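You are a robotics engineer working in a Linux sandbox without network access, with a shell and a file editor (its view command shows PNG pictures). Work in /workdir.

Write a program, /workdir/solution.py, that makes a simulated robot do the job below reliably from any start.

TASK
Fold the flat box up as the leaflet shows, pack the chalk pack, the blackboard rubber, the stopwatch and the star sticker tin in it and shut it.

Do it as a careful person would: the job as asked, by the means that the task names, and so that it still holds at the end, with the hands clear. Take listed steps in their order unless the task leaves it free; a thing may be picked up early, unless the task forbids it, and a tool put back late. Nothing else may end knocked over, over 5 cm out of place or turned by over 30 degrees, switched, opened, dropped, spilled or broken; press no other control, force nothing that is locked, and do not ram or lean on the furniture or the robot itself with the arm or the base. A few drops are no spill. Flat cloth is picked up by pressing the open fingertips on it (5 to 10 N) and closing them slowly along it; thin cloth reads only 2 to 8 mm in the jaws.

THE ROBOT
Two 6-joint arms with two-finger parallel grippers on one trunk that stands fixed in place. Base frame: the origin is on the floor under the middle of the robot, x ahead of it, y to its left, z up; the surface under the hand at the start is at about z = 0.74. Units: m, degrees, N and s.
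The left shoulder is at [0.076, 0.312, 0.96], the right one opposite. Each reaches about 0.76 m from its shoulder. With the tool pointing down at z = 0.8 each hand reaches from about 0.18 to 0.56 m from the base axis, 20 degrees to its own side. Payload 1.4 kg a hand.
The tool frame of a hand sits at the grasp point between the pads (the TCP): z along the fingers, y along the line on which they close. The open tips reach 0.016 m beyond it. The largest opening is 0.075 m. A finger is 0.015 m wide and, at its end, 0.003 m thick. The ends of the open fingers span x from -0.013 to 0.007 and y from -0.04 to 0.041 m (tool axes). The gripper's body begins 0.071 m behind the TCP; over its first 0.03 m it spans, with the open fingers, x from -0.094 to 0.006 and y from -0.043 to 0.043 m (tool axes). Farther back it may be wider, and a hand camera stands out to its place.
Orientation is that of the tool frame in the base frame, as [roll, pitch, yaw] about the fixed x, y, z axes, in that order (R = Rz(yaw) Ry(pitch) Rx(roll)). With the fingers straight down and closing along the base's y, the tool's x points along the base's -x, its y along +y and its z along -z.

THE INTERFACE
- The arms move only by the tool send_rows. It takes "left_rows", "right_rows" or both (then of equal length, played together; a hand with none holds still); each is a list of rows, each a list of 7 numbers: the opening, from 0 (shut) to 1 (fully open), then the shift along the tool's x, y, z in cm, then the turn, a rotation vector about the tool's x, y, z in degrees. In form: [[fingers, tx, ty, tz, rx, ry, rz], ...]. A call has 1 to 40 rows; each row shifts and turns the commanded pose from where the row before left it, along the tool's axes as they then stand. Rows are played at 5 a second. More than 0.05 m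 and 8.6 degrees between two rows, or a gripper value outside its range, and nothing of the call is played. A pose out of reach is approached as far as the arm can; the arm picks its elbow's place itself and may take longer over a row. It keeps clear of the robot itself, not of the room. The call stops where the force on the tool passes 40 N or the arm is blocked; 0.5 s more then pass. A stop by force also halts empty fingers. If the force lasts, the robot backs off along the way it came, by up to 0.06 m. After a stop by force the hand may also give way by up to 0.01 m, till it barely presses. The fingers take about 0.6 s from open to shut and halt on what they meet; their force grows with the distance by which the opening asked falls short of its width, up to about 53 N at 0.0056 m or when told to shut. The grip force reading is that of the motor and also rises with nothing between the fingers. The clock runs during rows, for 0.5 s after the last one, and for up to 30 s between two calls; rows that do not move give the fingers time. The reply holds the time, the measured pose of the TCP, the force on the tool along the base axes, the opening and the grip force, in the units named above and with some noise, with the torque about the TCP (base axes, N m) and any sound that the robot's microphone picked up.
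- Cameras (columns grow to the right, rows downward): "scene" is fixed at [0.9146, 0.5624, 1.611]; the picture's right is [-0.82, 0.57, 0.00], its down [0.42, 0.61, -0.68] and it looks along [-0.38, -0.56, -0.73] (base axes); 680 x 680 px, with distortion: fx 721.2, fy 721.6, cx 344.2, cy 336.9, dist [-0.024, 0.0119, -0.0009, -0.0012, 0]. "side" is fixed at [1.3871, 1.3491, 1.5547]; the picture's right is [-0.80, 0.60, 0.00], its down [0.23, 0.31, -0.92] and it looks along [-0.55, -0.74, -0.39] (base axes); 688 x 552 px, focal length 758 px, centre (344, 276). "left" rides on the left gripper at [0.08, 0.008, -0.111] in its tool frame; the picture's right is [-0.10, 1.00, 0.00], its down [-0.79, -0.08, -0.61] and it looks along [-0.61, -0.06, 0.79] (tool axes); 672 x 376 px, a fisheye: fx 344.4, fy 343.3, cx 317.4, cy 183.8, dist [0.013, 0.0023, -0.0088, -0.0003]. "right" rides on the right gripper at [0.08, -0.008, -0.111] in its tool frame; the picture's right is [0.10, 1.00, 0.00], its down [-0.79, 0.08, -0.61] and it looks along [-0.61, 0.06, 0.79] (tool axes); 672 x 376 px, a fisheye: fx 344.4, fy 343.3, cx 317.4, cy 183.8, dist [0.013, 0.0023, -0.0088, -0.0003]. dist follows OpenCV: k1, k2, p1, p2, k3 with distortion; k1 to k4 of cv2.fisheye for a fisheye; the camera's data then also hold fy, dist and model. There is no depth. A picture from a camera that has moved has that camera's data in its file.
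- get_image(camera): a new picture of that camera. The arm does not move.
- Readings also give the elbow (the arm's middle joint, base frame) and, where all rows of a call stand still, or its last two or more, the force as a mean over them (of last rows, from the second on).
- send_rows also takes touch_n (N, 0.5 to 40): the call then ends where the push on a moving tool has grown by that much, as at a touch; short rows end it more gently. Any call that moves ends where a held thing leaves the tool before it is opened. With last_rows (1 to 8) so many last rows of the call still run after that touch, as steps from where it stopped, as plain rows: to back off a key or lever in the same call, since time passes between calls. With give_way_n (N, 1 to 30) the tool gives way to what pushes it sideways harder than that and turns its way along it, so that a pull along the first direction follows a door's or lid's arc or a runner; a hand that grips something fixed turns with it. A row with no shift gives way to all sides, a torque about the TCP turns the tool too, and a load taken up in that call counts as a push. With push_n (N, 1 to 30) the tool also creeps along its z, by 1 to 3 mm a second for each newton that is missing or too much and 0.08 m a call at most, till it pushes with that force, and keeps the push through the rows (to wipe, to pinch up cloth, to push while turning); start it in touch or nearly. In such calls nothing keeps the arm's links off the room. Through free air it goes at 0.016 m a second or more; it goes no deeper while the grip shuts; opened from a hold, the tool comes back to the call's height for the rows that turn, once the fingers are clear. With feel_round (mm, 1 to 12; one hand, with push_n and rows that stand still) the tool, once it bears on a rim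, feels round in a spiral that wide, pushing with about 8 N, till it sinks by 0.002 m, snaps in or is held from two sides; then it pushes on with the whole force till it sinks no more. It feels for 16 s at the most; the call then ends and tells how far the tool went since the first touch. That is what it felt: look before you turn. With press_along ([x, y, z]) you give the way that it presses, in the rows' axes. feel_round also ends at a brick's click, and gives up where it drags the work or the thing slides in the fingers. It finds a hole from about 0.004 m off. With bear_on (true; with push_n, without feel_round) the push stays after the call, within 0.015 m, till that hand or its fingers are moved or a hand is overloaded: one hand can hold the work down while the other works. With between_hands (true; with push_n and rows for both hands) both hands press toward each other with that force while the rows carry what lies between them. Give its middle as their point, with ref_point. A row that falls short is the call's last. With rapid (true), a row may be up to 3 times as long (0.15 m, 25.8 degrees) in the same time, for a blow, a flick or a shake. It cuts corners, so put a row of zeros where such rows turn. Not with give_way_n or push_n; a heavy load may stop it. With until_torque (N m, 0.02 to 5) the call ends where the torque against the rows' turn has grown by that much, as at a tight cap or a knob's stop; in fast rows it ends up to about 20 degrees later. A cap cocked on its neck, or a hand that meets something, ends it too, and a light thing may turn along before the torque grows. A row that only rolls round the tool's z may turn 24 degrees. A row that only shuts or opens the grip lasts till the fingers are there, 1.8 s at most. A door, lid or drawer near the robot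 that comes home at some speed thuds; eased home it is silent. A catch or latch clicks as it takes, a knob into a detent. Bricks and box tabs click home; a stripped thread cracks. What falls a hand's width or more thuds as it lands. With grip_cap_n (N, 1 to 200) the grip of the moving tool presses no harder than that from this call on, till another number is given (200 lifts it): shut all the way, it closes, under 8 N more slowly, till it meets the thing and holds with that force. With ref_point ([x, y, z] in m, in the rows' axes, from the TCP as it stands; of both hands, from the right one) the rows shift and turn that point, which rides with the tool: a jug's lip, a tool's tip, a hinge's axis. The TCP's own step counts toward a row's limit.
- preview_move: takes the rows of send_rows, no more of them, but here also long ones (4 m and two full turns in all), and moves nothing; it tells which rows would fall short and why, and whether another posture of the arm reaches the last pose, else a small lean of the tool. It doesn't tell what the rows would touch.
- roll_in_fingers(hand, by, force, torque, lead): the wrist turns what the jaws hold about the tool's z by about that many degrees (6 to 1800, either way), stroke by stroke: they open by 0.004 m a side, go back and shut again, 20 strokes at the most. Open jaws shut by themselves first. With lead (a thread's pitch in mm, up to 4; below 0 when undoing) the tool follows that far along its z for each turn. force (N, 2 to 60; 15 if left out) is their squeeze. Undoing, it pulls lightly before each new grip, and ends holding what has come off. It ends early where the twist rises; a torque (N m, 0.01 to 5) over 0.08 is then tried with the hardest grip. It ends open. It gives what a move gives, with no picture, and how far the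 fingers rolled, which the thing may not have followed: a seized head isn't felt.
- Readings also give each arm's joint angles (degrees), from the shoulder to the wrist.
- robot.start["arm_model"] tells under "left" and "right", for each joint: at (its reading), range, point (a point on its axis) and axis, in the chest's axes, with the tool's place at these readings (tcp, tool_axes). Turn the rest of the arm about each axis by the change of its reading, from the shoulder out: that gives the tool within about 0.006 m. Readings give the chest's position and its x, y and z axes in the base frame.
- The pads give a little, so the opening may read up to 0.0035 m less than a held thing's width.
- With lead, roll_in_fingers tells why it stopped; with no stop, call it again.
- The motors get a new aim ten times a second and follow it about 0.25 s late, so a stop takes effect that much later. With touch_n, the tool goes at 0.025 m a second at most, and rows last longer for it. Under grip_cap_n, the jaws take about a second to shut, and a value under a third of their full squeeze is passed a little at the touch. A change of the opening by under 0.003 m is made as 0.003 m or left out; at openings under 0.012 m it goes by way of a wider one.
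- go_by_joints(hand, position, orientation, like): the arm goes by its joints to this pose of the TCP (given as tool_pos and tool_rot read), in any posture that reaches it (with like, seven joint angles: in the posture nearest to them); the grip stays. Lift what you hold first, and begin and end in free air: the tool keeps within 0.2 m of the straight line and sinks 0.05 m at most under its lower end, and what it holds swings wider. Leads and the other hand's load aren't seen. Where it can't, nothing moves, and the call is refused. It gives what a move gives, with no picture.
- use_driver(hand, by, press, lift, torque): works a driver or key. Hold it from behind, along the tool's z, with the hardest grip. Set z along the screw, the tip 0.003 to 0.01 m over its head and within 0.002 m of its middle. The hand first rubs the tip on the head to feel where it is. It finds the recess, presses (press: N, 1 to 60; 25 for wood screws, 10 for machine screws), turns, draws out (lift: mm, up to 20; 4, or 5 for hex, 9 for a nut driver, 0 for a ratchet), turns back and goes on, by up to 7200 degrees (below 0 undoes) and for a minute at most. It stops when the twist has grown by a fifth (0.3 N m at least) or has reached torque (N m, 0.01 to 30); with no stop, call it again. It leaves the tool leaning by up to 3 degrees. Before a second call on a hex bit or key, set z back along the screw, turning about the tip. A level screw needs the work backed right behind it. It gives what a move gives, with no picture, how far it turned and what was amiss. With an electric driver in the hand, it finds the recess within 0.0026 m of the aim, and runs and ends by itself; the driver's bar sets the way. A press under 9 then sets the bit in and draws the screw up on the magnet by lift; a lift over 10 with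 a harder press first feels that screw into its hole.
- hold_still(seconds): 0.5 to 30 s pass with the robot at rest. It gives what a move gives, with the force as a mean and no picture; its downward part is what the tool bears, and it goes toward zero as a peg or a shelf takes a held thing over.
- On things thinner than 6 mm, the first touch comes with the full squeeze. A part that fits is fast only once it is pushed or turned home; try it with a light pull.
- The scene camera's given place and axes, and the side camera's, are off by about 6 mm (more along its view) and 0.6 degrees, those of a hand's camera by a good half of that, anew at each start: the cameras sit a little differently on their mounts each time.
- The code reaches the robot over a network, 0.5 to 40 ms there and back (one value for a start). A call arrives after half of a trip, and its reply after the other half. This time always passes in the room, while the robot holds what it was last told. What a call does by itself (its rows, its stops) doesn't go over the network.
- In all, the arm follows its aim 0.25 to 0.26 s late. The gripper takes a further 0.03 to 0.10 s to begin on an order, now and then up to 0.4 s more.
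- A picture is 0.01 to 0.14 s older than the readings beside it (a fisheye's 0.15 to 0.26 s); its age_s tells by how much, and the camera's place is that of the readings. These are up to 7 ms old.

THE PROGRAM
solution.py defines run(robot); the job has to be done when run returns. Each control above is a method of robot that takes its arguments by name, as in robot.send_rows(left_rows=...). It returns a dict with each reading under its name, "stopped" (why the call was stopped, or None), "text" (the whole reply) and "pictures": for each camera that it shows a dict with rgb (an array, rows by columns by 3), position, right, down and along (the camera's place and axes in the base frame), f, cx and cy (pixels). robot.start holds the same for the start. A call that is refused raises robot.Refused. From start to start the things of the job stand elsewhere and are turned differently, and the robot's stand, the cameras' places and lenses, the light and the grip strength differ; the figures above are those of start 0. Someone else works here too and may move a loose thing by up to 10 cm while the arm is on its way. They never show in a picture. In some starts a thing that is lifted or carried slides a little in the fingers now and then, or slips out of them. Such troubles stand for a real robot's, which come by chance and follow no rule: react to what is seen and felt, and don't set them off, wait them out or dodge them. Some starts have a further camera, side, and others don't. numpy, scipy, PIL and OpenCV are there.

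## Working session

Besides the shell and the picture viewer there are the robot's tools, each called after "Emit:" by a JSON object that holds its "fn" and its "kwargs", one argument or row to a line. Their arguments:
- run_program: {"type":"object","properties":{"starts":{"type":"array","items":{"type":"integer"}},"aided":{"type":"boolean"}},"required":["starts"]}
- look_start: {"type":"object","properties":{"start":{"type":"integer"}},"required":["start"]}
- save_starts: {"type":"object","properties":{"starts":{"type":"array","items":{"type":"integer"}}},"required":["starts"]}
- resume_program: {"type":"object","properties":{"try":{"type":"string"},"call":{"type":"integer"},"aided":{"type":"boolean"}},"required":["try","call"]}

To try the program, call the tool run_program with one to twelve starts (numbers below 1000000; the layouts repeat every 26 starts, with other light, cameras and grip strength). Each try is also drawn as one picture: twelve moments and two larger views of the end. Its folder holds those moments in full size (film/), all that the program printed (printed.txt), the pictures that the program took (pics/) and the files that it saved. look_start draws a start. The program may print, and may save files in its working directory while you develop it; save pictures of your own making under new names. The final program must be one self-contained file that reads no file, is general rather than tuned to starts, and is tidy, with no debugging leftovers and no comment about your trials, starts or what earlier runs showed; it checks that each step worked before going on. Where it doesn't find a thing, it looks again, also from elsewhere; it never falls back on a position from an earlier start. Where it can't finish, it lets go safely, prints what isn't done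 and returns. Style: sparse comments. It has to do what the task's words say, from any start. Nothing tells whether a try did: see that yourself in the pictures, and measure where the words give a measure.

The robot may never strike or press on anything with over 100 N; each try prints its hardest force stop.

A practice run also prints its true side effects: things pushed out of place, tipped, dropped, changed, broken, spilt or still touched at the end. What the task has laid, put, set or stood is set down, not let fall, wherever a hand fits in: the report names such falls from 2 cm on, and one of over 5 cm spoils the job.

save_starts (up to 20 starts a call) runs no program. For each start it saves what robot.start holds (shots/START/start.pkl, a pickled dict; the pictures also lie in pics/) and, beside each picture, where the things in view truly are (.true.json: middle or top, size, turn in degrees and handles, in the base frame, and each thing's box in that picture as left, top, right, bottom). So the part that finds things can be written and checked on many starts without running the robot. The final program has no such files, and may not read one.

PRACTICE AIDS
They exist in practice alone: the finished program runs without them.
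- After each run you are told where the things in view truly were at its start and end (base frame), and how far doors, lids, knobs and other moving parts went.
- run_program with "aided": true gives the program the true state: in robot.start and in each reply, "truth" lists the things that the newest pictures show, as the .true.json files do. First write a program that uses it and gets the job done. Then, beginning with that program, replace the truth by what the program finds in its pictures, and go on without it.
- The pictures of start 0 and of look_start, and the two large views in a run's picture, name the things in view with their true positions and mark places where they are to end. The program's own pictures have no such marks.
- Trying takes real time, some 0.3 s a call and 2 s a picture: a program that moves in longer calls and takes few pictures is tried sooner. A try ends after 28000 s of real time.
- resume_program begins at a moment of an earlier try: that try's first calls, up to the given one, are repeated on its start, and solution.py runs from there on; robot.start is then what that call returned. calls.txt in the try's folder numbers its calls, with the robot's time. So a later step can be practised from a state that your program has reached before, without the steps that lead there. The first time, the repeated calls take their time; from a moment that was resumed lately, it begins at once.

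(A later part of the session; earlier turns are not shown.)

```bash
cd /workdir && cat pack.py
```

```text
# ---------------------------------------------------------------- the things to pack


def is_green(rgb):
    return (rgb[..., 1] > 1.2 * rgb[..., 0]) & (rgb[..., 1] > rgb[..., 2]) & (rgb[..., 1] > 30)


def is_red(rgb):
    return ((rgb[..., 0] > 1.7 * rgb[..., 1]) | (rgb[..., 0] > 2.4 * rgb[..., 2] + 15)) & (rgb[..., 0] > 45)


def is_tan(rgb):
    return (rgb[..., 0] > 1.25 * rgb[..., 2]) & (rgb[..., 0] > 45) & ~is_red(rgb)


def is_white(rgb):
    return (rgb.min(-1) > 0.84 * rgb.max(-1)) & (rgb.max(-1) > 130)


def against_others(is_own):
    def colour(view):
        return np.where(is_own(view.soft), 1.0, -1.0 * np.any([test(view.soft) for test in (is_blue, is_green, is_red, is_tan)], 0))
    return colour


ITEMS = {
    'star sticker tin': Thing((50, 50, 19), against_others(is_red), is_round=True),
    'stopwatch': Thing((50, 50, 18), against_others(is_white), is_round=True, colour_from=17),
    'blackboard rubber': Thing((90, 42, 21), against_others(is_tan), colour_from=5),
    'chalk pack': Thing((88, 48, 20), against_others(is_green)),
}
SLOTS = dict(zip(ITEMS, [(55, 35), (54, -27), (-37, 36), (-37, -28)]))
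PACKING_PLACE = (0.34, -0.105, -88)
TRAY_FLOOR = 0.004
LEANS = np.array([-20, -10, 0, 10, 19, 28, 36, 44])
LIFT, STAND_OFF = 0.066 * Z, 0.068
PAD = np.array([-0.003, 0, 0.0075])


def crown_of(watch, views):
    """The stopwatch's hand points at its crown, which the fingers have to spare."""
    angles = np.arange(0, 360, 6)
    points = watch.origin + 0.018 * Z + np.array([heading(a) for a in angles])[:, None] * np.arange(7, 19)[:, None] * MM
    dials = [sample(view.rgb[..., 1], view.project(points)).mean(1) for view in views]
    return angles[sum(np.nan_to_num(dial / np.median(dial)) for dial in dials).argmin()]


def riding(thing, old, new):
    turned = new.yaw - old.yaw
    return thing.at(new.origin + turn(Z, turned) @ (thing.origin - old.origin), thing.yaw + turned)


def grasps(arm, thing, twists, play, obstacles):
    """For each lean, the grip across the thing that leaves most room, and that room."""
    cameras = [thing.yaw + twist + flip for twist in twists for flip in (0, 180)]
    aims = [Aim(thing.origin + (12.5 + 0.08 * abs(lean)) * MM * Z, attitude(camera, lean, camera), (thing.size[1] + play) * MM, at=PAD)
            for lean in LEANS for camera in cameras]
    room = margins(arm, [[aim, aim.but(LIFT), backed(aim, STAND_OFF * (play > 10))] for aim in aims], obstacles).reshape(len(LEANS), -1)
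    return [aims[i * len(cameras) + k] for i, k in enumerate(room.argmax(1))], room.max(1)


def rim_grips(tray):
    grips = []
    for side, along, flip, lean in product(range(4), range(-80, 81, 40), (90, -90), (-15, 0, 15, 30, 42)):
        spot = turn(Z, 90 * side) @ [tray.size[side % 2] / 2 - 2, along, TRAY_FLOOR / MM]
        camera = tray.yaw + 90 * side + flip
        grips.append(Aim(tray.point(spot), attitude(camera, lean, camera), 0.026, at=TIP + X * np.interp(lean, [-9, 9], [-0.007, 0.007])))
    return grips


class Packer(Lidder):
    def __init__(self, robot):
        super().__init__(robot)
        self.loose, self.packed, self.tray_home = {}, {}, None

    def floor_under(self, p):
        if (np.abs(self.box.local(p)[:2]) < [100, 85]).all():
            return TABLE + 0.003
        return TABLE + TRAY_FLOOR * (self.tray.distance(p * [1, 1, 0] + (TABLE + 0.006) * Z) == 0)

    def spot(self, name, views, near, radius, least=0.43):
        """The item as the views show it, if they do."""
        thing, score = ITEMS[name].at(near.origin * [1, 1, 0] + (TABLE + TRAY_FLOOR) * Z, near.yaw).found(views, radius)
        self.note(name, score)
        if score > least:
            return thing.at([*thing.origin[:2], self.floor_under(thing.origin)], crown_of(thing, views) if name == 'stopwatch' else thing.yaw)

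    def take_stock(self, wanted):
        """Find the tray and what is still to be packed; look from elsewhere till the wanted item is among it."""
        self.stand_aside(self.tray.outline())
        view = self.scene_view()
        self.tray = self.tray.found([view], 0.12, 40)[0]
        self.loose = {name: thing for name in ITEMS if name not in self.packed for thing in [self.spot(name, [view], self.tray, 0.3)] if thing}
        for attempt in range(6 * bool(wanted)):
            if wanted in self.loose:
                return
            arm, near = self.arms[attempt % 2], (self.tray, self.box)[attempt // 2 % 2]
            with suppress(Again):
                for aim in self.viewpoints(arm, self.tray.at(near.origin, near.yaw).outline())[:1]:
                    self.go({arm: aim})
                    thing = self.spot(wanted, [self.hand_view(arm)], near, 0.2)
                    self.loose.update({wanted: thing} if thing else {})
        if wanted and wanted not in self.loose:
            raise GiveUp(f'finding the {wanted}')

    def slot(self, name):
        return ITEMS[name].at(self.box.point((*SLOTS[name], 3)), self.box.yaw)

    def puts(self, arm, name):
        twists = range(0, 180, 20) if ITEMS[name].is_round else [0]
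        return grasps(arm, self.slot(name), twists, 7, [Grown(thing, -0.008) for thing in [self.box, *self.packed.values()]])

    def picks(self, arm, name, loose):
        twists = range(-40, 41, 20) if name == 'stopwatch' else range(0, 180, 20) if ITEMS[name].is_round else [0]
        others = [thing for other, thing in {**loose, **self.packed}.items() if other != name]
        return grasps(arm, loose[name], twists, 20, [self.table] + [Grown(thing, -0.008) for thing in [self.box, *others]])

    def transfer(self, name, loose, puts):
        """The best way to take the item to its slot: its room, the arm, the grip and the put."""
        options = []
        for arm, (ends, end_room) in puts.items():
            starts, room = self.picks(arm, name, loose)
            room = np.minimum(room, end_room)
            i = np.argmax(np.minimum(room, 0.02) - 2e-4 * np.abs(LEANS))
            options.append((room[i], arm, starts[i], ends[i]))
        return max(options, key=lambda option: option[0])

    def tray_path(self, goal):
        """The best way to slide the tray to the goal by its rim: its room, the arm and the path."""
        stages = [between(self.tray, goal, t) for t in np.linspace(0, 1, 5)]
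        grips, options = rim_grips(self.tray), []
        for arm in self.arms:
            ends = np.array([[inverse(arm.side, aim.tcp, aim.R)[1] for aim in (grip, carried(grip, self.tray, goal))] for grip in grips])
            own = [grips[i] for i in np.argsort(-ends.min(1))[:30]]
            paths = [[carried(grip, self.tray, stage) for stage in stages] for grip in own]
            room = margins(arm, [path + [path[0].but(0.04 * Z), path[-1].but(0.04 * Z)] for path in paths], [self.box, self.table])
            room = np.min([room] + [Sweep(arm, own).gap_from(thing) + 0.006 for thing in self.loose.values()], 0)
            i = np.argmax(np.minimum(room, 0.02) - [2e-4 * lean_of(grip) for grip in own])
            options.append((room[i], arm, paths[i]))
        return max(options, key=lambda option: option[0])

    def tray_fits(self, goal):
        outlines = np.array([between(self.tray, goal, t).outline() for t in (0, 0.25, 0.5, 0.75, 1)])
        gaps = self.box.distance(outlines).min(1)
        return (self.table.support(goal.origin) > 0.075 and self.table.distance(outlines[-1]).min() > 0.01
                and outlines[..., 0].min() > 0.18 and gaps[-1] > 0.025 and gaps.min() > min(gaps[0] - 0.004, 0.015))

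    def handier_tray(self, wanted):
        """A place for the tray from which the wanted item, and as many others as may be, can be packed."""
        names = sorted(self.loose, key=lambda name: name != wanted)
        puts = {name: {arm: self.puts(arm, name) for arm in self.arms} for name in names}
        puts = {name: {arm: put for arm, put in own.items() if put[1].max() > 0} for name, own in puts.items()}
        moves = self.chance.uniform(-1, 1, (3000, 3)) * [0.25, 0.25, 90]
        effort = np.linalg.norm(moves / [0.25, 0.25, 110], axis=1)
        best, tried = (-np.inf, None), 0
        for i in np.argsort(effort):
            goal = self.tray.at(self.tray.origin + [*moves[i, :2], 0], self.tray.yaw + moves[i, 2])
            loose = {name: riding(thing, self.tray, goal) for name, thing in self.loose.items()}
            nearness = min(max(np.hypot(*(thing.origin - [0.06, 0.3 * arm.side, 0])[:2]) for thing in loose.values()) for arm in self.arms)
            if best[0] > 0.014 * len(names) - 0.01 * effort[i] or tried > 120:
                break
            if nearness < 0.61 and self.tray_fits(goal):
                tried += 1
                rooms = np.array([self.transfer(name, loose, puts[name])[0] if puts[name] else -1 for name in names])
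                score = np.clip(rooms, -0.004, 0.014).sum() + 3 * min(rooms[0] - 0.006, 0) - 0.01 * effort[i]
                if score > best[0]:
                    best = max(best, (score + 3 * min(self.tray_path(goal)[0] - 0.008, 0), goal), key=lambda b: b[0])
        return best[1]

    def slide_tray(self, goal):
        room, arm, path = self.tray_path(goal)
        self.note('tray', room, *(goal.origin - self.tray.origin)[:2], (goal.yaw - self.tray.yaw) / 1000)
        self.go({arm: path[0].but(0.04 * Z)}, *self.loose.values())
        before, self.tray = self.tray, self.tray.found([self.scene_view(), self.hand_view(arm)], 0.12, 40)[0]
        if np.linalg.norm(before.outline() - self.tray.outline(), axis=1).max() > 0.012 or room < -0.008:
            raise Again('the tray is not to be had this way')
        self.tray_home = self.tray_home or self.tray
        grip = carried(path[0], before, self.tray).but(force=-3 * Z)
        arm.move(slack(grip).but(0.02 * Z))
        take(arm, grip)
        path = [carried(grip.but(width=0), self.tray, between(self.tray, goal, t)) for t in np.linspace(0, 1, 9)]
        self.tray = goal
        arm.follow(*path, path[-1], path[-1], step=0.012, degrees=4, most=6)
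        arm.relax()
        arm.aim = arm.aim.but(p=arm.tip(arm.aim.at))
        let_go(arm, 24, 0.05)

    def holds(self, arm, name):
        return arm.width > 0.7 * ITEMS[name].size[1] * MM

    def pick_up(self, arm, name, pick):
        """Check with the hand's camera that the item is still there, and close gently on it."""
        before, thing = self.loose[name], self.spot(name, [self.hand_view(arm)], self.loose[name], 0.12, 0.3)
        turned = 0 if before.is_round or not thing else wrap(thing.yaw - before.yaw, 180)
        if not thing or np.linalg.norm(thing.origin - before.origin) > 0.025 or abs(turned) > 15:
            raise Again(f'the {name} has moved')
        pick = carried(pick, before, thing.at(thing.origin, before.yaw + turned))
        arm.move(backed(pick, 0.045))
        arm.move(pick, pick, step=0.012)
        pick = pick.but(width=0)
        arm.move(*[pick] * 8, grip_cap_n=12)
        if not self.holds(arm, name):
            raise Again('the fingers are empty')
        arm.load = (thing.outline() - pick.tcp) @ pick.R
        return pick

    def carry_low(self, arm, goal, others):
        """Keep the load just clear of the walls and over the table, in case it slips."""
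        start, line = arm.aim, joint_line(arm, arm.aim, goal)
        shares, aside = np.linspace(0, 1, len(line)), unit(np.cross(goal.p - start.p, Z))
        paths = [[goal.but(p=start.p + (goal.p - start.p) * t + (up * Z + out * aside) * np.sin(np.pi * t), R=aim.R)
                  for t, aim in zip(shares, line)] for up, out in product((0, 0.025, 0.06), (0, 0.03, -0.03, 0.07, -0.07))]
        other = Sweep(self.other(arm), [self.other(arm).aim])
        for path in paths:
            room = margins(arm, [[aim] for aim in path], [self.box, *self.around, *others], other)
            if room.min() > min(0.012, room[0] - 0.003, room[-1] - 0.003):
                return arm.move(*path, step=0.03)
        self.go({arm: goal}, *others)

    def set_down(self, arm, put):
        held = put.but(width=0)
        arm.move(held.but(0.015 * Z), step=0.015)
        arm.move(held, held.but(force=-2 * Z), step=0.006)
        width = arm.width / MM
        arm.load = arm.load[:0]
        arm.move(*widths(held, width - 2, width + 4, *[width + 9] * 3), put.but(0.025 * Z, width=(width + 9) * MM), step=0.012)
        arm.move(arm.aim.but(p=put.p + LIFT), grip_cap_n=200)
        return width

    def pack_item(self, name):
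        puts = {arm: self.puts(arm, name) for arm in self.arms}
        yield np.sort(puts[self.left if self.tray.origin[1] > -0.1 else self.right][1])[-3]
        self.take_stock(name)
        room, arm, pick, put = self.transfer(name, self.loose, puts)
        if room < 0.005 and self.floor_under(self.loose[name].origin) == TABLE + TRAY_FLOOR and self.goes['tray'] < 4:
            self.goes['tray'] += 1
            goal = self.handier_tray(name)
            if goal:
                return self.slide_tray(goal)
        if room < -0.008:
            raise Again(f'no room to take the {name}')
        self.note(name, room, lean_of(pick) / 1000)
        others = [self.loose[other] for other in self.loose if other != name]
        self.go({arm: backed(pick, STAND_OFF), self.other(arm): parking(self.other(arm))[0]}, *self.loose.values())
        pick = self.pick_up(arm, name, pick)
        try:
            arm.move(pick.but(0.02 * Z), pick.but(LIFT), step=0.012)
            self.carry_low(arm, put.but(LIFT, width=0), others)
            self.confirm({arm: arm.aim}, *others)
            if self.set_down(arm, put) > 0.7 * ITEMS[name].size[1]:
                self.packed[name] = self.slot(name)
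        except Again:
            if len(arm.load) and self.holds(arm, name):
                arm.move(arm.aim.but(p=[*arm.aim.p[:2], max(arm.aim.p[2], pick.p[2] + LIFT[2])]), persist=1)
                self.carry_low(arm, pick.but(LIFT), others)
                self.set_down(arm, pick)
            raise
        finally:
            arm.load = arm.load[:0]

    def return_tray(self):
        for _ in range(5):
            try:
                self.take_stock(None)
                home = self.tray_home
                if np.linalg.norm(home.origin - self.tray.origin) < 0.02 and abs(wrap(home.yaw - self.tray.yaw)) < 10:
                    return
                goals = [between(self.tray, home, t) for t in (1, 0.8, 0.6, 0.4)]
                self.slide_tray(next((goal for goal in goals if self.tray_path(goal)[0] > -0.002), home))
            except Again as reason:
                self.note(reason)
                self.free_hands()
        raise GiveUp('putting the tray back')

    def pack(self):
        for name in ITEMS:
            self.achieve(f'packing the {name}', lambda: self.pack_item(name), lambda _: name in self.packed, PACKING_PLACE, 7)
        if self.tray_home:
            self.return_tray()
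```

```bash
cd /workdir && cat job.py
```

```text
# ---------------------------------------------------------------- choosing moves

HOVER = 0.06 * Z


def natural(arm, p, lean=0, twist=0):
    """The camera and the lean toward the arm's own base."""
    inward = np.degrees(np.arctan2(0.3 * arm.side - p[1], 0.06 - p[0]))
    return attitude(inward + twist, lean, inward)


def lean_of(aim):
    return np.degrees(np.arccos(np.clip(-aim.R[2, 2], -1, 1)))


def margins(arm, paths, obstacles=(), other=None):
    """The least room along each of some equally long paths."""
    sweep = Sweep(arm, [aim for path in paths for aim in path])
    room = np.min([sweep.room] + [sweep.gap_from(thing) for thing in obstacles], 0)
    if other:
        room = np.minimum(room, sweep.gap_to(other))
    return room.reshape(len(paths), -1).min(1)


def about(aim, p, axis, degrees):
    Q = turn(axis, degrees)
    return aim.but(p=p + Q @ (aim.p - p), R=Q @ aim.R)


def carried(aim, old, new):
    Q = turn(Z, new.yaw - old.yaw)
    return aim.but(p=new.origin + Q @ (aim.p - old.origin), R=Q @ aim.R)


def between(old, new, share):
    return old.at(old.origin + (new.origin - old.origin) * share, old.yaw + wrap(new.yaw - old.yaw) * share)


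def slack(aim):
    return aim.but(force=np.zeros(3))


def backed(aim, distance, **changes):
    return slack(aim).but(-distance * aim.R[:, 2], **changes)


def widths(aim, *mm):
    return [aim.but(width=w * MM) for w in mm]


# ---------------------------------------------------------------- looking


class Station:
    """The robot with what it knows of the box, the table and the tray."""

    def __init__(self, robot):
        self.bot = Bot(robot)
        self.arms = self.left, self.right = self.bot.left, self.bot.right
        self.box = Box([0.4, -0.1, TABLE], -120)
        self.scene = View(robot.start['pictures']['scene'])
        self.lenses = {arm: View(robot.start['pictures'][arm.name]) for arm in self.arms}
        self.table = self.tray = None
        self.doubts, self.goes = {}, Counter()
        self.chance = np.random.default_rng(0)

    def other(self, arm):
        return self.right if arm is self.left else self.left

    @property
    def around(self):
        return [thing for thing in (self.table, self.tray and Grown(self.tray, 0.012)) if thing]

    def go(self, goals, *more):
        berth = 0
        for chance in (None, self.chance, self.chance, self.chance):
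            try:
                if travel(self.bot, goals, [self.box, *self.around, *more], berth, chance):
                    return
            except Short as reason:
                self.note(reason)
                berth = 0.03
        raise Again('no free way for the arms')

    def note(self, *what):
        pass

    def scene_view(self):
        view = View(self.bot.call('get_image', camera='scene')['pictures']['scene'])
        view.pose = self.scene.pose
        return view

    def hand_view(self, arm):
        self.bot.wait(0.5)
        view = View(self.bot.call('get_image', camera=arm.name)['pictures'][arm.name])
        view.joints = arm.joints_of(view.pose)
        view.pose = arm.camera(view.joints, arm.errors)
        return view

    def in_sight(self, arm, aims, points):
        """How many of the points the hand's camera has in its picture, clear of the fingers, at each aim."""
        lens, counts = self.lenses[arm], []
        for aim in aims:
            pose = aim.tcp + aim.R @ arm.mount[0], aim.R @ arm.mount[1]
            u, v = (lens.project(points, pose) / lens.rgb.shape[1::-1]).T
            near = np.linalg.norm(points - pose[0], axis=1) < 0.45
            counts.append((near & (np.abs(u - 0.5) < 0.47) & (v > 0.03) & (v < 0.7)).sum())
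        return np.array(counts)

    def viewpoints(self, arm, points):
        """Poses from which the hand's camera shows a good part of the points, the best first."""
        aims = []
        for _ in range(700):
            p = np.r_[points.mean(0)[:2] + self.chance.uniform(-0.22, 0.22, 2), TABLE + self.chance.uniform(0.08, 0.19)]
            aims.append(Aim(p, attitude(*self.chance.uniform(0, [360, 35, 360])), arm.aim.width))
        free = margins(arm, [[aim] for aim in aims], [Grown(thing, 0.015) for thing in [self.box, *self.around]]) > 0.022
        aims = [aim for aim, ok in zip(aims, free) if ok]
        counts = self.in_sight(arm, aims, points)
        return [aims[i] for i in np.argsort(-counts) if counts[i] > 0.45 * counts.max()]

    def stand_aside(self, points, arms=None):
        """Park the arms where they hide least of the points from the scene camera."""
        eye, goals = self.scene.pose[0], {}
        for arm in arms or self.arms:
            places = parking(arm)[:3]
            balls = Sweep(arm, places).balls
            shadows = eye + (balls - eye) * ((eye[2] - TABLE) / (eye[2] - balls[..., 2:]))
            hidden = (np.linalg.norm(shadows[:, :, None] - points, axis=-1).min(1) < 0.07).mean(1)
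            there = np.array([np.linalg.norm(place.p - arm.aim.p) < 0.01 for place in places])
            goals[arm] = places[np.argmin(hidden + [0.04, 0, 0.06] - 0.07 * there)]
        self.go(goals)

    def edge_points(self, names=NAMES):
        R, t = panel_frames(self.box)
        return (np.einsum('nij,nj->ni', R[OWNER], SPOTS * MM) + t[OWNER])[belongs(names)]

    def find_blank(self):
        """Look for the flat blank with the scene camera, and with the hands' if that fails."""
        views = [self.scene]
        for attempt in range(5):
            if attempt:
                arm = self.arms[attempt % 2]
                self.go({arm: parking(arm)[1 + attempt // 2].but(R=natural(arm, parking(arm)[1 + attempt // 2].p))})
                views.append(self.hand_view(arm))
            else:
                self.stand_aside(self.edge_points())
                views.append(self.scene_view())
            box = search(views[-1], Box([0.4, 0, TABLE], 0), 0.36, range(0, 360, 2))[1]
            pose = views[-1].pose
            good, views[-1].pose = Fix(views[-1], box).good, pose
            if good:
                self.box, self.tray = box, TRAY.at((0.5, 0.1, TABLE), 0).found(views, 0.55)[0]
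                self.table = Table(views, box, self.tray)
                return views
        raise GiveUp('the flat box is nowhere to be seen')

    def tour(self, arm, count=9):
        """Picture the flat blank from postures that differ as much as they can."""
        aims = self.viewpoints(arm, self.edge_points())
        joints = np.array([inverse(arm.side, aim.tcp, aim.R)[0] for aim in aims]) * [2, 1.5, 1.5, 1, 1.3, 0.6]
        chosen = [0] if aims else []
        while len(chosen) < min(count, len(aims)):
            chosen.append(np.linalg.norm(joints[:, None] - joints[chosen], axis=-1).min(1).argmax())
        fixes = []
        while chosen:
            nearest = min(chosen, key=lambda i: np.abs(inverse(arm.side, aims[i].tcp, aims[i].R)[0] - arm.q).max())
            chosen.remove(nearest)
            with suppress(Again):
                self.go({arm: aims[nearest].but(width=SPAN)})
                view = self.hand_view(arm)
                fixes.append((view.joints, Fix(view, self.box)))
        self.stand_aside(self.edge_points(), [arm])
        return fixes

    def survey(self):
        """Find the blank, and use it to learn where the hands and the cameras really are."""
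        given = self.scene.pose
        for _ in range(3):
            self.scene.pose = given
            views = self.find_blank()
            fixes = {arm: self.tour(arm) for arm in self.arms}
            scene = self.scene_view()
            now = search(scene, self.box, 0.12, range(-20, 21, 2))[1]
            before = search(views[1], self.box, 0.04, range(-4, 5, 2))[1]
            if np.linalg.norm(now.origin - before.origin) > 0.007 or min(sum(f.good for _, f in own) for own in fixes.values()) < 5:
                continue
            self.box = calibrate(self.box, Fix(scene, now), fixes)
            for arm, own in fixes.items():
                arm.aim = Aim(arm.tip(), arm.pose()[1], SPAN)
                for q, fix in own:
                    fix.view.pose = arm.camera(q, arm.errors)
                    views.append(fix.view)
            Q = turn(Z, self.box.yaw - now.yaw)
            scene.pose = self.box.origin + Q @ (given[0] - now.origin), Q @ given[1]
            resect(scene, self.box, SCENE_DOUBT, (8, 5, 3, 3))
            views[0].pose = views[1].pose = scene.pose
            self.scene, self.tray = scene, self.tray.found(views + [scene], 0.15)[0]
            self.table = Table(views + [scene], self.box, self.tray)
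            return
        raise GiveUp('the cameras could not be squared with the flat box')

    def glance(self):
        return [self.scene_view()] + [self.hand_view(arm) for arm in self.arms
                                      if self.in_sight(arm, [arm.aim], self.edge_points())[0] > 20]

    def expect(self, folds):
        """Folds are about to change to some angle, give or take some degrees; the first one matters most."""
        self.box = self.box.folded({name: angle for name, (angle, _) in folds.items()})
        self.doubts = {name: doubt for name, (_, doubt) in folds.items() if doubt}

    def look(self):
        """Find the box and its doubtful folds anew, from elsewhere if need be."""
        doubts, views = self.doubts, self.glance()
        for attempt in range(6):
            box, share, spread = track(views, self.box, doubts)
            if share < 0.6 and attempt:
                moved = search(views[0], self.box, 0.14 * attempt, range(-30 * attempt, 30 * attempt + 1, 2))[1]
                box, share, spread = max((box, share, spread), track(views, moved, doubts), key=lambda fit: fit[1])
            vague = [name for name in list(doubts)[:1] if spread[name] > max(3, doubts[name] / 8)]
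            if share > 0.6 and spread['place'] < 2 and (not vague or attempt > 2):
                self.box, self.doubts = box, {}
                return
            if share > 0.6:
                self.box = self.box.at(box.origin, box.yaw)
            with suppress(Again):
                if attempt == 0:
                    self.stand_aside(self.edge_points())
                    views[0] = self.scene_view()
                else:
                    arm = self.arms[attempt % 2]
                    for aim in self.viewpoints(arm, self.edge_points(vague or NAMES))[:1]:
                        self.go({arm: aim})
                        views.append(self.hand_view(arm))
        raise GiveUp('the box is out of sight')

    def approach(self, goals, *more):
        """Go to where a step begins, and make sure that the box has stayed where it was."""
        self.go(goals, *more)
        self.confirm(goals, *more)

    def confirm(self, goals, *more):
        arm = max(goals, key=lambda arm: self.in_sight(arm, [arm.aim], self.edge_points())[0])
        edges = Edges(self.hand_view(arm), self.box).match(4)
        if edges.found.sum() < 0.55 * edges.seen.sum() + 4:
            before = self.box
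            self.look()
            if np.abs(before.local(self.box.point((0, 100, 0))) - [0, 100, 0]).max() > 3 or abs(before.yaw - self.box.yaw) > 1.5:
                raise Again('the box has moved')
            self.go(goals, *more)
```

```bash
cd /workdir && cat fold.py
```

```text
# ---------------------------------------------------------------- handling the box

FRONT = ('front', 'top', 'inner', 'left front ear', 'right front ear')
FOLDING_PLACE = (0.383, -0.155, -132)
SET = 0.59  # share of its sharpest fold that a crease keeps after half a minute


def hand_of(name):
    return -1 if 'left' in name else 1


def rising(degrees, out=X):
    """The way along a flap that has risen so far, and the normal of its inner face."""
    c, s = heading(degrees)[:2]
    return out * c + Z * s, Z * c - out * s


def bear(arm, spot):
    """Touch lightly first, so that the force acts from where the fingertip really is."""
    light = slack(spot).but(force=-5 * Z)
    arm.move(slack(spot).but(0.012 * Z), slack(spot), light, step=0.012)
    here = arm.tip(spot.at)
    arm.move(light.but(p=here), spot.but(p=here))
    arm.busy = True


def lift_off(arm, height=0.07):
    aim, arm.busy = slack(arm.aim), False
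    return [aim, aim.but(0.012 * Z), aim.but(height * Z)]


def take(arm, grip, press=0):
    arm.move(grip, step=0.012)
    arm.move(*widths(grip, *np.linspace(0.7 * grip.width / MM, 0, 4), 0), grip.but(width=0, force=-press * Z))
    arm.busy = True
    if arm.width < 0.0012:
        raise Again('the fingers are empty')


def let_go(arm, width=30, distance=0.055):
    aim, arm.busy = slack(arm.aim), False
    arm.move(aim, *widths(aim, 0.4 * width, 0.8 * width, width, width), backed(aim, distance, width=width * MM))


class Handler(Station):
    def holder(self, arm, worker, spots, boxes, force):
        """The best way for a shut hand to press one of the spots while the other arm is at work, and its room."""
        leans = [(0, 0), *product((15, 30, 42), range(0, 360, 45))]
        turns = np.array([attitude(camera, *lean) for camera in range(0, 360, 30) for lean in leans])
        aims = [Aim(p, R, 0, -force * Z) for p in self.box.point([(*spot, 3) for spot in spots])
                for R in turns[inverse(arm.side, p - turns @ TIP, turns)[1] > 0] if self.table.support(p) > 0.008]
        if not aims:
            return None, -1
        room = margins(arm, [[aim] for aim in aims], self.around, worker)
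        order = np.argsort([0.0003 * lean_of(aim) for aim in aims] - np.minimum(room, 0.025))[:400]
        aims = [aims[i] for i in order]
        room = margins(arm, [[aim, slack(aim).but(HOVER)] for aim in aims], boxes + self.around, worker)
        best = np.argmax(np.minimum(room, 0.025) - [0.0003 * lean_of(aim) for aim in aims])
        return aims[best], room[best]

    def teamwork(self, options, find_holder, most=3):
        """From options (arm, path, cost, details), the one that leaves most room with a holding hand beside it."""
        room = np.zeros(len(options))
        for arm in self.arms:
            own = [i for i, option in enumerate(options) if option[0] is arm]
            if own:
                room[own] = np.minimum(margins(arm, [options[i][1] for i in own], self.around), 0.02)
        best = -np.inf, None
        for i in np.argsort([option[2] for option in options] - room)[:most]:
            arm, path, cost, details = options[i]
            if room[i] - cost > best[0]:
                hold, hold_room = find_holder(self.other(arm), Sweep(arm, path), path[-1].p)
                self.note(arm.name, room[i], hold_room, cost)
                best = max(best, (min(room[i], hold_room) - cost, (min(room[i], hold_room), arm, details, hold)), key=lambda b: b[0])
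        return best[1]

    def front_grips(self):
        return [self.box.aim((x, -83, 24), attitude(camera, lean, 0), 36)
                for x, camera, lean in product(range(-75, 76, 25), (0, 180), (-45, -35, -20, 0, 20, 35, 45))]

    def front_holder(self, arm, worker, boxes=()):
        grips = self.front_grips()
        room = margins(arm, [[grip, backed(grip, 0.05)] for grip in grips], self.around, worker)
        sweep = Sweep(arm, grips)
        own = np.min([sweep.gap_from(box, skip=FRONT) for box in [self.box, *boxes]], 0)
        room = np.minimum(room, np.where(own < 0.006, own - 0.02, own + 0.01))
        best = np.argmax(np.minimum(room, 0.025) - [1e-4 * lean_of(grip) for grip in grips])
        return grips[best], room[best]

    def clearance(self, box, origins):
        """Room for the box at each origin: off the tray and the leaflet, clear of the robot, and on the table."""
        R, t = panel_frames(box)
        rim = (np.einsum('nij,nj->ni', R[OWNER], SPOTS * MM) + t[OWNER])[::3] - box.origin + origins[:, None]
        feet = box.point([(x, y, 0) for x in (-90, 110) for y in (-95, 80)]) - box.origin + origins[:, None]
        return np.min([self.tray.distance(rim).min(1) - 0.012 - 0.02 * (self.tray.distance(rim * [1, 1, 0] + TABLE * Z).min(1) == 0),
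                       self.table.distance(rim).min(1) - 0.015, rim[..., 0].min(1) - 0.165,
                       self.table.support(feet).min(1)], 0)

    def drawback(self, box, origins, place):
        """What speaks against the box at each origin, reckoned like a lack of room."""
        lack = np.maximum(0.008 - self.clearance(box, origins), 0)
        astray = np.linalg.norm(origins[:, :2] - place[:2], axis=1)
        return 0.002 * ((astray / 0.03) ** 2 + (wrap(box.yaw - place[2]) / 9) ** 2 + (lack / 0.003) ** 2)

    def room_at(self, box, step):
        here, self.box = self.box, box
        room = next(step())
        self.box = here
        return min(room, 0.01) + 2 * min(room, 0)

    def better_place(self, step, place):
        """Where, near the place that suits the step, the box should go first, if anywhere."""
        origins = table_grid(np.array(place[:2]) - [0.1, 0.16], (21, 27), 0.01).reshape(-1, 3)
        boxes = [self.box.at(origins[0], place[2] + change) for change in range(-30, 31, 3)]
        costs = np.array([self.drawback(box, origins, place) for box in boxes]) + 0.004
        luck = np.argsort(costs.ravel() - 0.005 * self.chance.gumbel(size=costs.size))
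        best = self.room_at(self.box, step) - self.drawback(self.box, self.box.origin[None], place)[0], None
        for k, i in zip(*np.unravel_index([costs.argmin(), *luck[:30]], costs.shape)):
            if 0.01 - costs[k, i] > best[0] + 0.002:
                box = self.box.at(origins[i], boxes[k].yaw)
                best = max(best, (self.room_at(box, step) - costs[k, i], box), key=lambda b: b[0])
        return best[1]

    def drag(self, goal):
        """Slide the flat blank a stretch toward the goal under both hands' fingertips."""
        box = self.box
        share = min(1, 0.1 / np.linalg.norm(goal.origin - box.origin), 15 / max(abs(wrap(goal.yaw - box.yaw)), 1))
        stages = [between(box, goal, share * t / 0.8) for t in np.linspace(0, 1, 9)]
        options = {}
        for arm, rows in ((self.left, (-160, -110, -50, 10)), (self.right, (50, 110, 170, 230))):
            paths = []
            for x, y, lean, twist in product((-70, 0, 70), rows, (0, 15, 30, 42), (-60, 0, 60)):
                points = [stage.point((x, y, 3)) for stage in stages]
                R = natural(arm, points[4], lean, twist)
                pull = 3.5 * unit(points[-1] - points[0]) - 10 * Z
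                if self.table.support(np.array(points)).min() > 0.015:
                    paths.append([Aim(p, R, 0, pull) for p in points])
            room = margins(arm, [path[::4] + [slack(path[0]).but(HOVER)] for path in paths], self.around)
            score = np.minimum(room, 0.02) - [0.0003 * lean_of(path[0]) for path in paths]
            options[arm] = [(score[i], paths[i]) for i in np.argsort(-score)[:25]]

        def merit(pair):
            (ours, left), (theirs, right) = pair
            gap = Sweep(self.left, left[::8]).gap_to(Sweep(self.right, right[::8])).min() - 0.01
            return min(ours, theirs, gap) + 0.03 * np.linalg.norm(left[0].p - right[0].p)

        paths = {arm: path for arm, (_, path) in zip(self.arms, max(product(*options.values()), key=merit))}
        self.approach({arm: slack(path[0]).but(HOVER) for arm, path in paths.items()})
        for arm, path in paths.items():
            bear(arm, path[0].but(force=-10 * Z))
        self.box = between(box, goal, share)
        self.bot.move({arm: [aim.but(arm.aim.p - path[0].p) for aim in path] for arm, path in paths.items()}, step=0.008)
        self.bot.move({arm: lift_off(arm) for arm in self.arms})

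    def wall_grips(self):
        if self.box.angles['inner'] > 80:
            return self.front_grips()
        grips = []
        for name in ('left side', 'right side'):
            s = hand_of(name)
            for y, flip, lean in product((-25, 0, 25), (-1, 1), (-30, -15, 0, 15, 30)):
                R = turn(Z, lean) @ np.column_stack([s * flip * Y, -flip * Z, -s * X])
                if self.box.angles[name] > 25:
                    grips.append(self.box.aim((s * 128, y, MID), R, 40, name=name))
        return grips

    def haul(self, arm, goal):
        """Take the box, held by a wall, as far toward the goal as the arm has room."""
        grip = slack(arm.aim)
        stages = [between(self.box, goal, t) for t in np.linspace(0, 1, 9)]
        path = [carried(grip, self.box, stage).but(0.004 * Z) for stage in stages]
        room = margins(arm, [[aim] for aim in path], self.around, Sweep(self.other(arm), [self.other(arm).aim]))
        end = max(np.cumprod(room > min(room[0], 0.003) - 0.003).sum() - 1, 0)
        self.box = stages[end]
        arm.move(*path[:end + 1], path[end].but(-0.004 * Z), path[end].but(-0.004 * Z, force=-6 * Z))

    def carry(self, goal):
        stages = [between(self.box, goal, t) for t in np.linspace(0, 1, 5)]
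        grips, best = self.wall_grips(), (-np.inf, None, None)
        skip = FRONT if self.box.angles['inner'] > 80 else family('left side') + family('right side')
        for arm in self.arms:
            room = margins(arm, [[aim] for grip in grips for aim in [backed(grip, 0.05)] + [carried(grip, self.box, stage) for stage in stages]],
                           self.around).reshape(len(grips), -1)
            room[:, 0] = np.minimum(room[:, 0], Sweep(arm, grips).gap_from(self.box, skip=skip) - 0.004)
            score = np.clip(np.minimum.accumulate(room, 1), -0.005, 0.012).sum(1) - [2e-4 * lean_of(grip) for grip in grips]
            best = max(best, (score.max(), arm, grips[score.argmax()]), key=lambda b: b[0])
        _, arm, grip = best
        self.approach({arm: backed(grip, 0.05), self.other(arm): parking(self.other(arm))[0]})
        take(arm, grip)
        self.haul(arm, goal)
        let_go(arm)

    def free_hands(self):
        """Let go of whatever the hands hold or press, and draw them back."""
        for arm in self.arms:
            arm.relax()
            if arm.aim.p[2] < 0.9 or arm.busy:
                arm.aim = arm.aim.but(p=arm.tip(arm.aim.at))
                with suppress(Again):
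                    let_go(arm, max(arm.width / MM + 12, arm.aim.width / MM), 0.045)

    def achieve(self, what, step, done, place, tries=4):
        """Repeat a step till the pictures show it done. A step first yields the room that its plan leaves, then acts."""
        moves = 0
        while not done(self.box.angles):
            if tries == 0:
                raise GiveUp(what)
            try:
                goal = moves < 7 and self.better_place(step, place)
                if goal:
                    moves += 1
                    (self.carry if self.wall_grips() else self.drag)(goal)
                else:
                    tries -= 1
                    for room in step():
                        if room < -0.008:
                            raise Again('no room for the arms')
            except Again as reason:
                self.note(reason)
                self.free_hands()
            self.look()


# ---------------------------------------------------------------- sides, ears and front wall


class Folder(Handler):
    def lift_blank(self):
        """Pin the left side, get the blank up by its right edge, and so start both side creases."""
        box = self.box

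        def plan(camera, y):
            def outer(p, lean, force=(0, 0, 0), width=75):
                R = turn(Y, lean) @ attitude(camera)
                return box.aim(p, R, width, force, at=TIP + np.sign(R[0, 1]) * Y * width / 2 * MM)

            def rim(angle, radius=252.3, over=0):
                return np.array([-101.5, y, MID]) + np.array([radius, over]) @ rising(angle)

            def hooked(angle, width=75):
                lean, depth = np.interp(angle, [6, 58], [25, 32]), np.interp(angle, [6, 58], [24, 32])
                return outer(rim(angle, over=-1.5) - depth * rising(90 - lean)[0], lean, width=width)

            butt = [outer((159, y, z), 3.5) for z in (60, 12, 4, 0)]
            butt += [outer((x, y, 0), 3.5, (-push, 0, -4)) for x, push in ((158, 0), (156, 2), (154, 4), (152, 7), (151, 9))]
            flick = [outer(rim(a, over=-1.5), 3.5 - min(0.7 * a, 23), np.array([-9, 1.5]) @ rising(a))
                     for a in (2, 6, 12, 19, 26, 33, 38)]
            flick += [outer(rim(38, 268), -17), outer(rim(27, 274), 0)]
            hook = [outer(p, 25) for p in ((175, y, 50), (170, y, 7), (140, y, 5))] + [hooked(a) for a in range(6, 59, 4)]
            hook += [hooked(58, width) for width in (65, 52, 39, 26, 13, 0, 0)]
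            lower = []
            for tilt in np.linspace(58, 0, 13):
                flap = 58 + (58 - tilt) * 0.45
                p = rim(tilt, 203) + 17 * rising(flap)[0]
                lower.append(box.aim(p, turn(Y, 90 - flap) @ attitude(camera)))
            return butt, flick, hook, lower

        options = []
        for camera, y in product((90, -90), (0, 30, 55)):
            parts = plan(camera, y)
            path = [parts[0][0], parts[0][-1], parts[1][3], parts[1][6], *parts[2][1:16:4], parts[3][0], parts[3][-1]]
            options.append((self.right, path, 1e-4 * abs(y - 30), parts))
        tilted = [box.folded({'left side': a}).resting_on('left side') for a in (30, 60)]
        spots = [(-124, y) for y in (-45, 0, 45)]
        room, _, parts, pin = self.teamwork(options, lambda arm, worker, _: self.holder(arm, worker, spots, tilted, 22))
        yield room
        butt, flick, hook, lower = parts
        started = box.angles['left side'] > 9
        self.approach({self.left: slack(pin).but(HOVER), self.right: hook[0] if started else butt[0]})
        bear(self.left, pin)
        self.expect({'left side': (27, 16), 'right side': (42, 22)})
        if not started:
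            self.right.move(*butt, step=0.012)
            self.right.move(*flick, step=0.045, degrees=8)
        self.right.move(*hook)
        self.right.busy = True
        off = lift_off(self.left)
        self.left.move(*off[:2], off[1].but(box.R @ [-0.05, 0, 0.08]))
        self.right.move(*lower, lower[-1].but(force=-8 * Z))
        self.bot.wait(3)
        let_go(self.right, 36)

    def fold_side(self, name):
        """Push a side over almost flat and hold it there, so that it springs back to upright."""
        box, s, start = self.box, hand_of(name), self.box.angles[name]
        press = 19 + 2 * self.goes[name]

        def plan(camera, y, tilt):
            def at(angle, force=0):
                lean = np.interp(angle, [30, 75, 110], [35, 10, 0])
                along, inward = rising(angle, s * X)
                finger = rising(max(angle, 90 - lean), s * X)
                depth, off = np.interp(angle, [90, 130], [13, 9]), np.interp(angle, [90, 120, 150], [5, 3.5, 2.5])
                p = np.array([s * 101.5, y, MID]) + 49.3 * along - np.array([depth, off]) @ finger
                return box.aim(p, turn(Y, s * lean) @ attitude(camera, tilt, -90), 0, force * inward)
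            return at

        options = []
        for arm, camera, y, tilt in product(self.arms, (90, -90), (-45, 0, 45), (0, 12, 24)):
            at = plan(camera, y, tilt)
            path = [at(start).but(box.R @ X * s * 0.015 + 0.05 * Z), at(start), at(75, 3), at(110, 6), at(150, press)]
            options.append((arm, path, 1e-4 * abs(y) + 4e-4 * tilt, at))
        boxes = [box.folded({name: a}) for a in (start, 80, 120, 150)]

        def in_line(arm, worker, push):
            spots = [(-s * x, box.local(push)[1] + y) for x, y in product((25, 50, 75), (-25, 0, 25))]
            return self.holder(arm, worker, spots, boxes, 22)

        room, arm, at, hold = self.teamwork(options, in_line, 5)
        yield room
        beside = at(start).but(box.R @ X * s * 0.015)
        self.approach({arm: beside.but(0.05 * Z), self.other(arm): slack(hold).but(HOVER)})
        bear(self.other(arm), hold)
        self.expect({name: (start, 35)})
        arm.move(beside, *[at(a, np.interp(a, [start, 135], [0, 7])) for a in np.linspace(start, 135, 12)])
        self.goes[name] += 1
        self.expect({name: (90, 20), **{ear: (-25, 20) for ear in family(name)[1:]}})
        for force in np.linspace(10, press, 4):
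            arm.move(at(150, force))
            self.bot.wait(1)
        self.bot.wait(30)
        beside = at(90).but(box.R @ X * s * 0.012)
        arm.move(*[at(a) for a in np.linspace(150, 90, 7)], beside, beside.but(0.05 * Z))
        self.other(arm).move(*lift_off(self.other(arm)))

    def fold_ear(self, name, top):
        """Take an ear by its faces from above and roll the wrist."""
        s, way, now = hand_of(name), 1 if 'back' in name else -1, self.box.angles[name]
        box = self.box.folded({PANELS[name][0]: 92})

        def plan(flip):
            R = np.column_stack([flip * way * Y, np.cross(-s * X, flip * way * Y), -s * X])
            p = (s * 133, way * (127 if flip > 0 else 113), MID)
            return lambda angle, width=0: box.folded({name: angle}).aim(p, R, width, name=name)

        options = []
        for arm, flip, ahead, end in product(self.arms, (1, -1), (0, 15, 30), (top, 110)):
            at, start = plan(flip), now + ahead
            if start < end - 30 and (end == top or now < 45):
                path = [at(start, 68).but(0.04 * Z)] + [at(a) for a in np.linspace(start, end, 5)]
                options.append((arm, path, 2e-4 * ahead + 4e-4 * (top - end), (at, start, end)))
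        spots = list(product((-65, 0, 65), (-165, -115, -45, 45, 112, 170, 240)))
        boxes = [box.folded({name: a}) for a in (0, 45, 90, 135)]
        room, arm, (at, start, end), hold = self.teamwork(options, lambda arm, worker, _: self.holder(arm, worker, spots, boxes, 11))
        yield room
        self.approach({arm: at(start, 68).but(0.04 * Z), self.other(arm): slack(hold).but(HOVER)})
        bear(self.other(arm), hold)
        self.expect({name: (now, 30)})
        take(arm, at(start, 68))
        self.expect({name: (SET * end, 60)})
        arm.move(*[at(a) for a in np.linspace(start, end, 15)])
        self.bot.wait(25 * (end == top))
        arm.move(*[at(a) for a in np.linspace(end, SET * end, 9)])
        let_go(arm)
        self.other(arm).move(*lift_off(self.other(arm)))

    def start_front(self, tilt=52):
        """Pin the front wall and tip the box toward it by its right side, so that a finger gets under the wall later."""
        box, options = self.box, []
        for camera, lean, y in product((-90, 90), (0, 15, 25), (0, 20)):
            grip = box.aim((101.5, y, 26), attitude(camera, lean, 90), 40)
            path = [about(grip.but(width=0), box.point((0, -86.5, MID)), box.R @ X, a) for a in np.linspace(0, tilt, 11)]
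            options.append((self.right, [grip.but(HOVER)] + path[::2], 2e-4 * (25 - lean), (grip, path)))
        spots = [(x, -116) for x in (-50, -20, 10)]
        boxes = [box.folded({'front': a}).resting_on('front') for a in (0, tilt)]
        room, _, (grip, path), pin = self.teamwork(options, lambda arm, worker, _: self.holder(arm, worker, spots, boxes, 20))
        yield room
        self.approach({self.right: grip.but(HOVER), self.left: slack(pin).but(HOVER)})
        bear(self.left, pin)
        take(self.right, grip)
        self.expect({'front': (22, 12)})
        self.right.move(*path)
        self.bot.wait(3)
        self.right.move(*path[:3:-1])
        off = lift_off(self.left, 0.02)
        self.left.move(*off, off[-1].but(box.R @ [0, -0.04, 0.05]))
        self.right.move(*path[3::-1])
        let_go(self.right)

    def fold_front(self):
        """Raise the front wall, roll it over the ears between the open fingers, and pinch its tabs into their slots."""
        box, start = self.box, self.box.angles['front']

        def plan(camera, first_x, first_tilt):
            def finger(which, y, z, lean, width, force=(0, 0), x=-40, tilt=0):
                R = turn(X, lean) @ attitude(camera, tilt, 180)
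                return box.aim((x, y, z), R, width, (0, *force), at=TIP + which * np.sign(R[1, 1]) * Y * width / 2 * MM)

            def raising(angle):
                lean = np.interp(angle, [50, 90], [28, 20])
                along, inward = rising(angle, -Y)
                p = [0, -86.5, MID] + 104 * along - np.array([16, 4]) @ rising(max(angle, 90 - lean), -Y)
                x, tilt = np.interp(angle, [45, 90], [first_x, -40]), np.interp(angle, [45, 90], [first_tilt, 0])
                return finger(1, *p[1:], lean, np.interp(angle, [30, 70], [0, 62]), 3 * inward[1:], x, tilt)

            def rolling(angle):
                (c, s), (half_c, half_s) = heading(angle)[:2], heading(angle / 2)[:2]
                y, z = -86.5 + 6.8 * half_s + 36 * s - 4 * c, 50.6 + 6.8 * half_c + 36 * c + 2 * s
                lean, force = np.interp(angle, [90, 140, 180], [20, 6, 0]), np.interp(angle, [0, 30, 100, 180], [4, 7, 7, 0])
                width = (y + 89) / heading(lean)[0] + np.interp(angle, [60, 100], [25, 0]) if angle > 60 else 62
                return finger(1, y, z, lean, min(width, 62), (force * max(c, 0), -force * s))

            up = [raising(a) for a in range(15, 91, 5) if a > min(start, 80) - 5]
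            down = [slack(up[0]).but(box.R @ [0, -0.025, z]) for z in (0.05, 0)]
            low = [finger(1, -62, 20, 0, 30)] + [finger(1, -60, z, 0, 32) for z in (12, 6)]
            return down, up, [rolling(a) for a in range(10, 151, 10)], low, lambda width, push=3: finger(-1, max(-88.5, -83.5 - width / 2), 6, 0, width, (0, -push))

        options = []
        for camera, x, tilt in product((0, 180), (-40, -60), (0, 15)):
            down, up, over, low, pinch = parts = plan(camera, x, tilt)
            options.append((self.left, down + [up[0], up[len(up) // 2], up[-1]] + over[::4] + low[-1:], 3e-4 * tilt, parts))
        spots = list(product((-30, 0, 30, 65), (0, 25, 50)))
        room, arm, parts, hold = self.teamwork(options, lambda arm, worker, _: self.holder(arm, worker, spots, [box], 20))
        yield room
        down, up, over, low, pinch = parts
        self.approach({arm: down[0], self.right: slack(hold).but(HOVER)})
        bear(self.right, hold)
        arm.move(*down)
        self.expect({'front': (50, 25), 'inner': (35, 20)})
        arm.follow(*up, stride=3, degrees=8, persist=2)
        arm.follow(*over, degrees=8, persist=2)
        arm.relax()
        arm.move(*low, step=0.005, persist=2)
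        for width in (21, 18, 18, 18):
            if box.local(arm.tip())[2] > 9:
                arm.move(*[pinch(width)] * 3, *[pinch(width + 11, 7)] * 4, persist=3)
        arm.move(*[pinch(width) for width in (21, 21, 16, 16, 12, 12)], persist=3)
        self.seat_tabs(pinch)
        arm.aim = Aim(arm.tip(), arm.aim.R)
        let_go(arm, 30, 0.08)
        self.right.move(*lift_off(self.right, 0.04 if self.right.aim.p[2] > TABLE + 0.03 else 0.08))

    def seat_tabs(self, pinch):
        """Pinch the double wall flat; if its tabs don't click in, press on its top and loosen the pinch."""
        left, right, clicks = self.left, self.right, self.bot.clicks
        for force in (0, 18, 24, 29, 33):
            for _ in range(4):
                left.move(*[pinch(0)] * 5, persist=3)
                if left.width < 0.0105:
                    break
                left.move(*[pinch(left.width / MM + 5, 6)] * 3, persist=3)
            if force == 18:
                tops = [self.box.aim((x, -83, 53), attitude(camera, lean, 0))
                        for x, camera, lean in product((50, 65, 80), range(0, 360, 30), (0, 12, 24))]
                room = margins(right, [[top, top.but(0.03 * Z)] for top in tops], [], Sweep(left, [left.aim]))
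                top = tops[np.argmax(np.minimum(room, 0.01) - [2e-4 * lean_of(top) for top in tops])]
                right.move(*lift_off(right, 0.085), top.but(0.03 * Z))
                bear(right, top.but(force=-force * Z))
            if force:
                right.move(right.aim.but(force=-force * Z), persist=2)
            if self.bot.clicks < clicks + 2:
                left.move(*[pinch(12.5)] * 5, persist=3)
            if self.bot.clicks >= clicks + 2:
                break
        self.expect({'front': (90, 25), **dict.fromkeys(FRONT[1:] + ('left side', 'right side'), (90, 0))})

    def walls(self):
        self.achieve('lifting the blank', self.lift_blank, lambda now: now['left side'] > 18 and now['right side'] > 25,
                     FOLDING_PLACE, 6)
        for name in ('right side', 'left side'):
            self.achieve(f'folding up the {name}', lambda: self.fold_side(name), lambda now: now[name] > 86.5, FOLDING_PLACE)
        for end, top, enough in (('front', 140, 74), ('back', 153, 85)):
            for name in (f'right {end} ear', f'left {end} ear'):
                self.achieve(f'folding in the {name}', lambda: self.fold_ear(name, top), lambda now: now[name] > enough,
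                             FOLDING_PLACE, 6)
        self.achieve('starting the front wall', self.start_front, lambda now: now['front'] > 15, FOLDING_PLACE)
        self.achieve('locking the front wall', self.fold_front, lambda now: now['front'] > 82 and now['inner'] > 75,
                     FOLDING_PLACE, 1)
```

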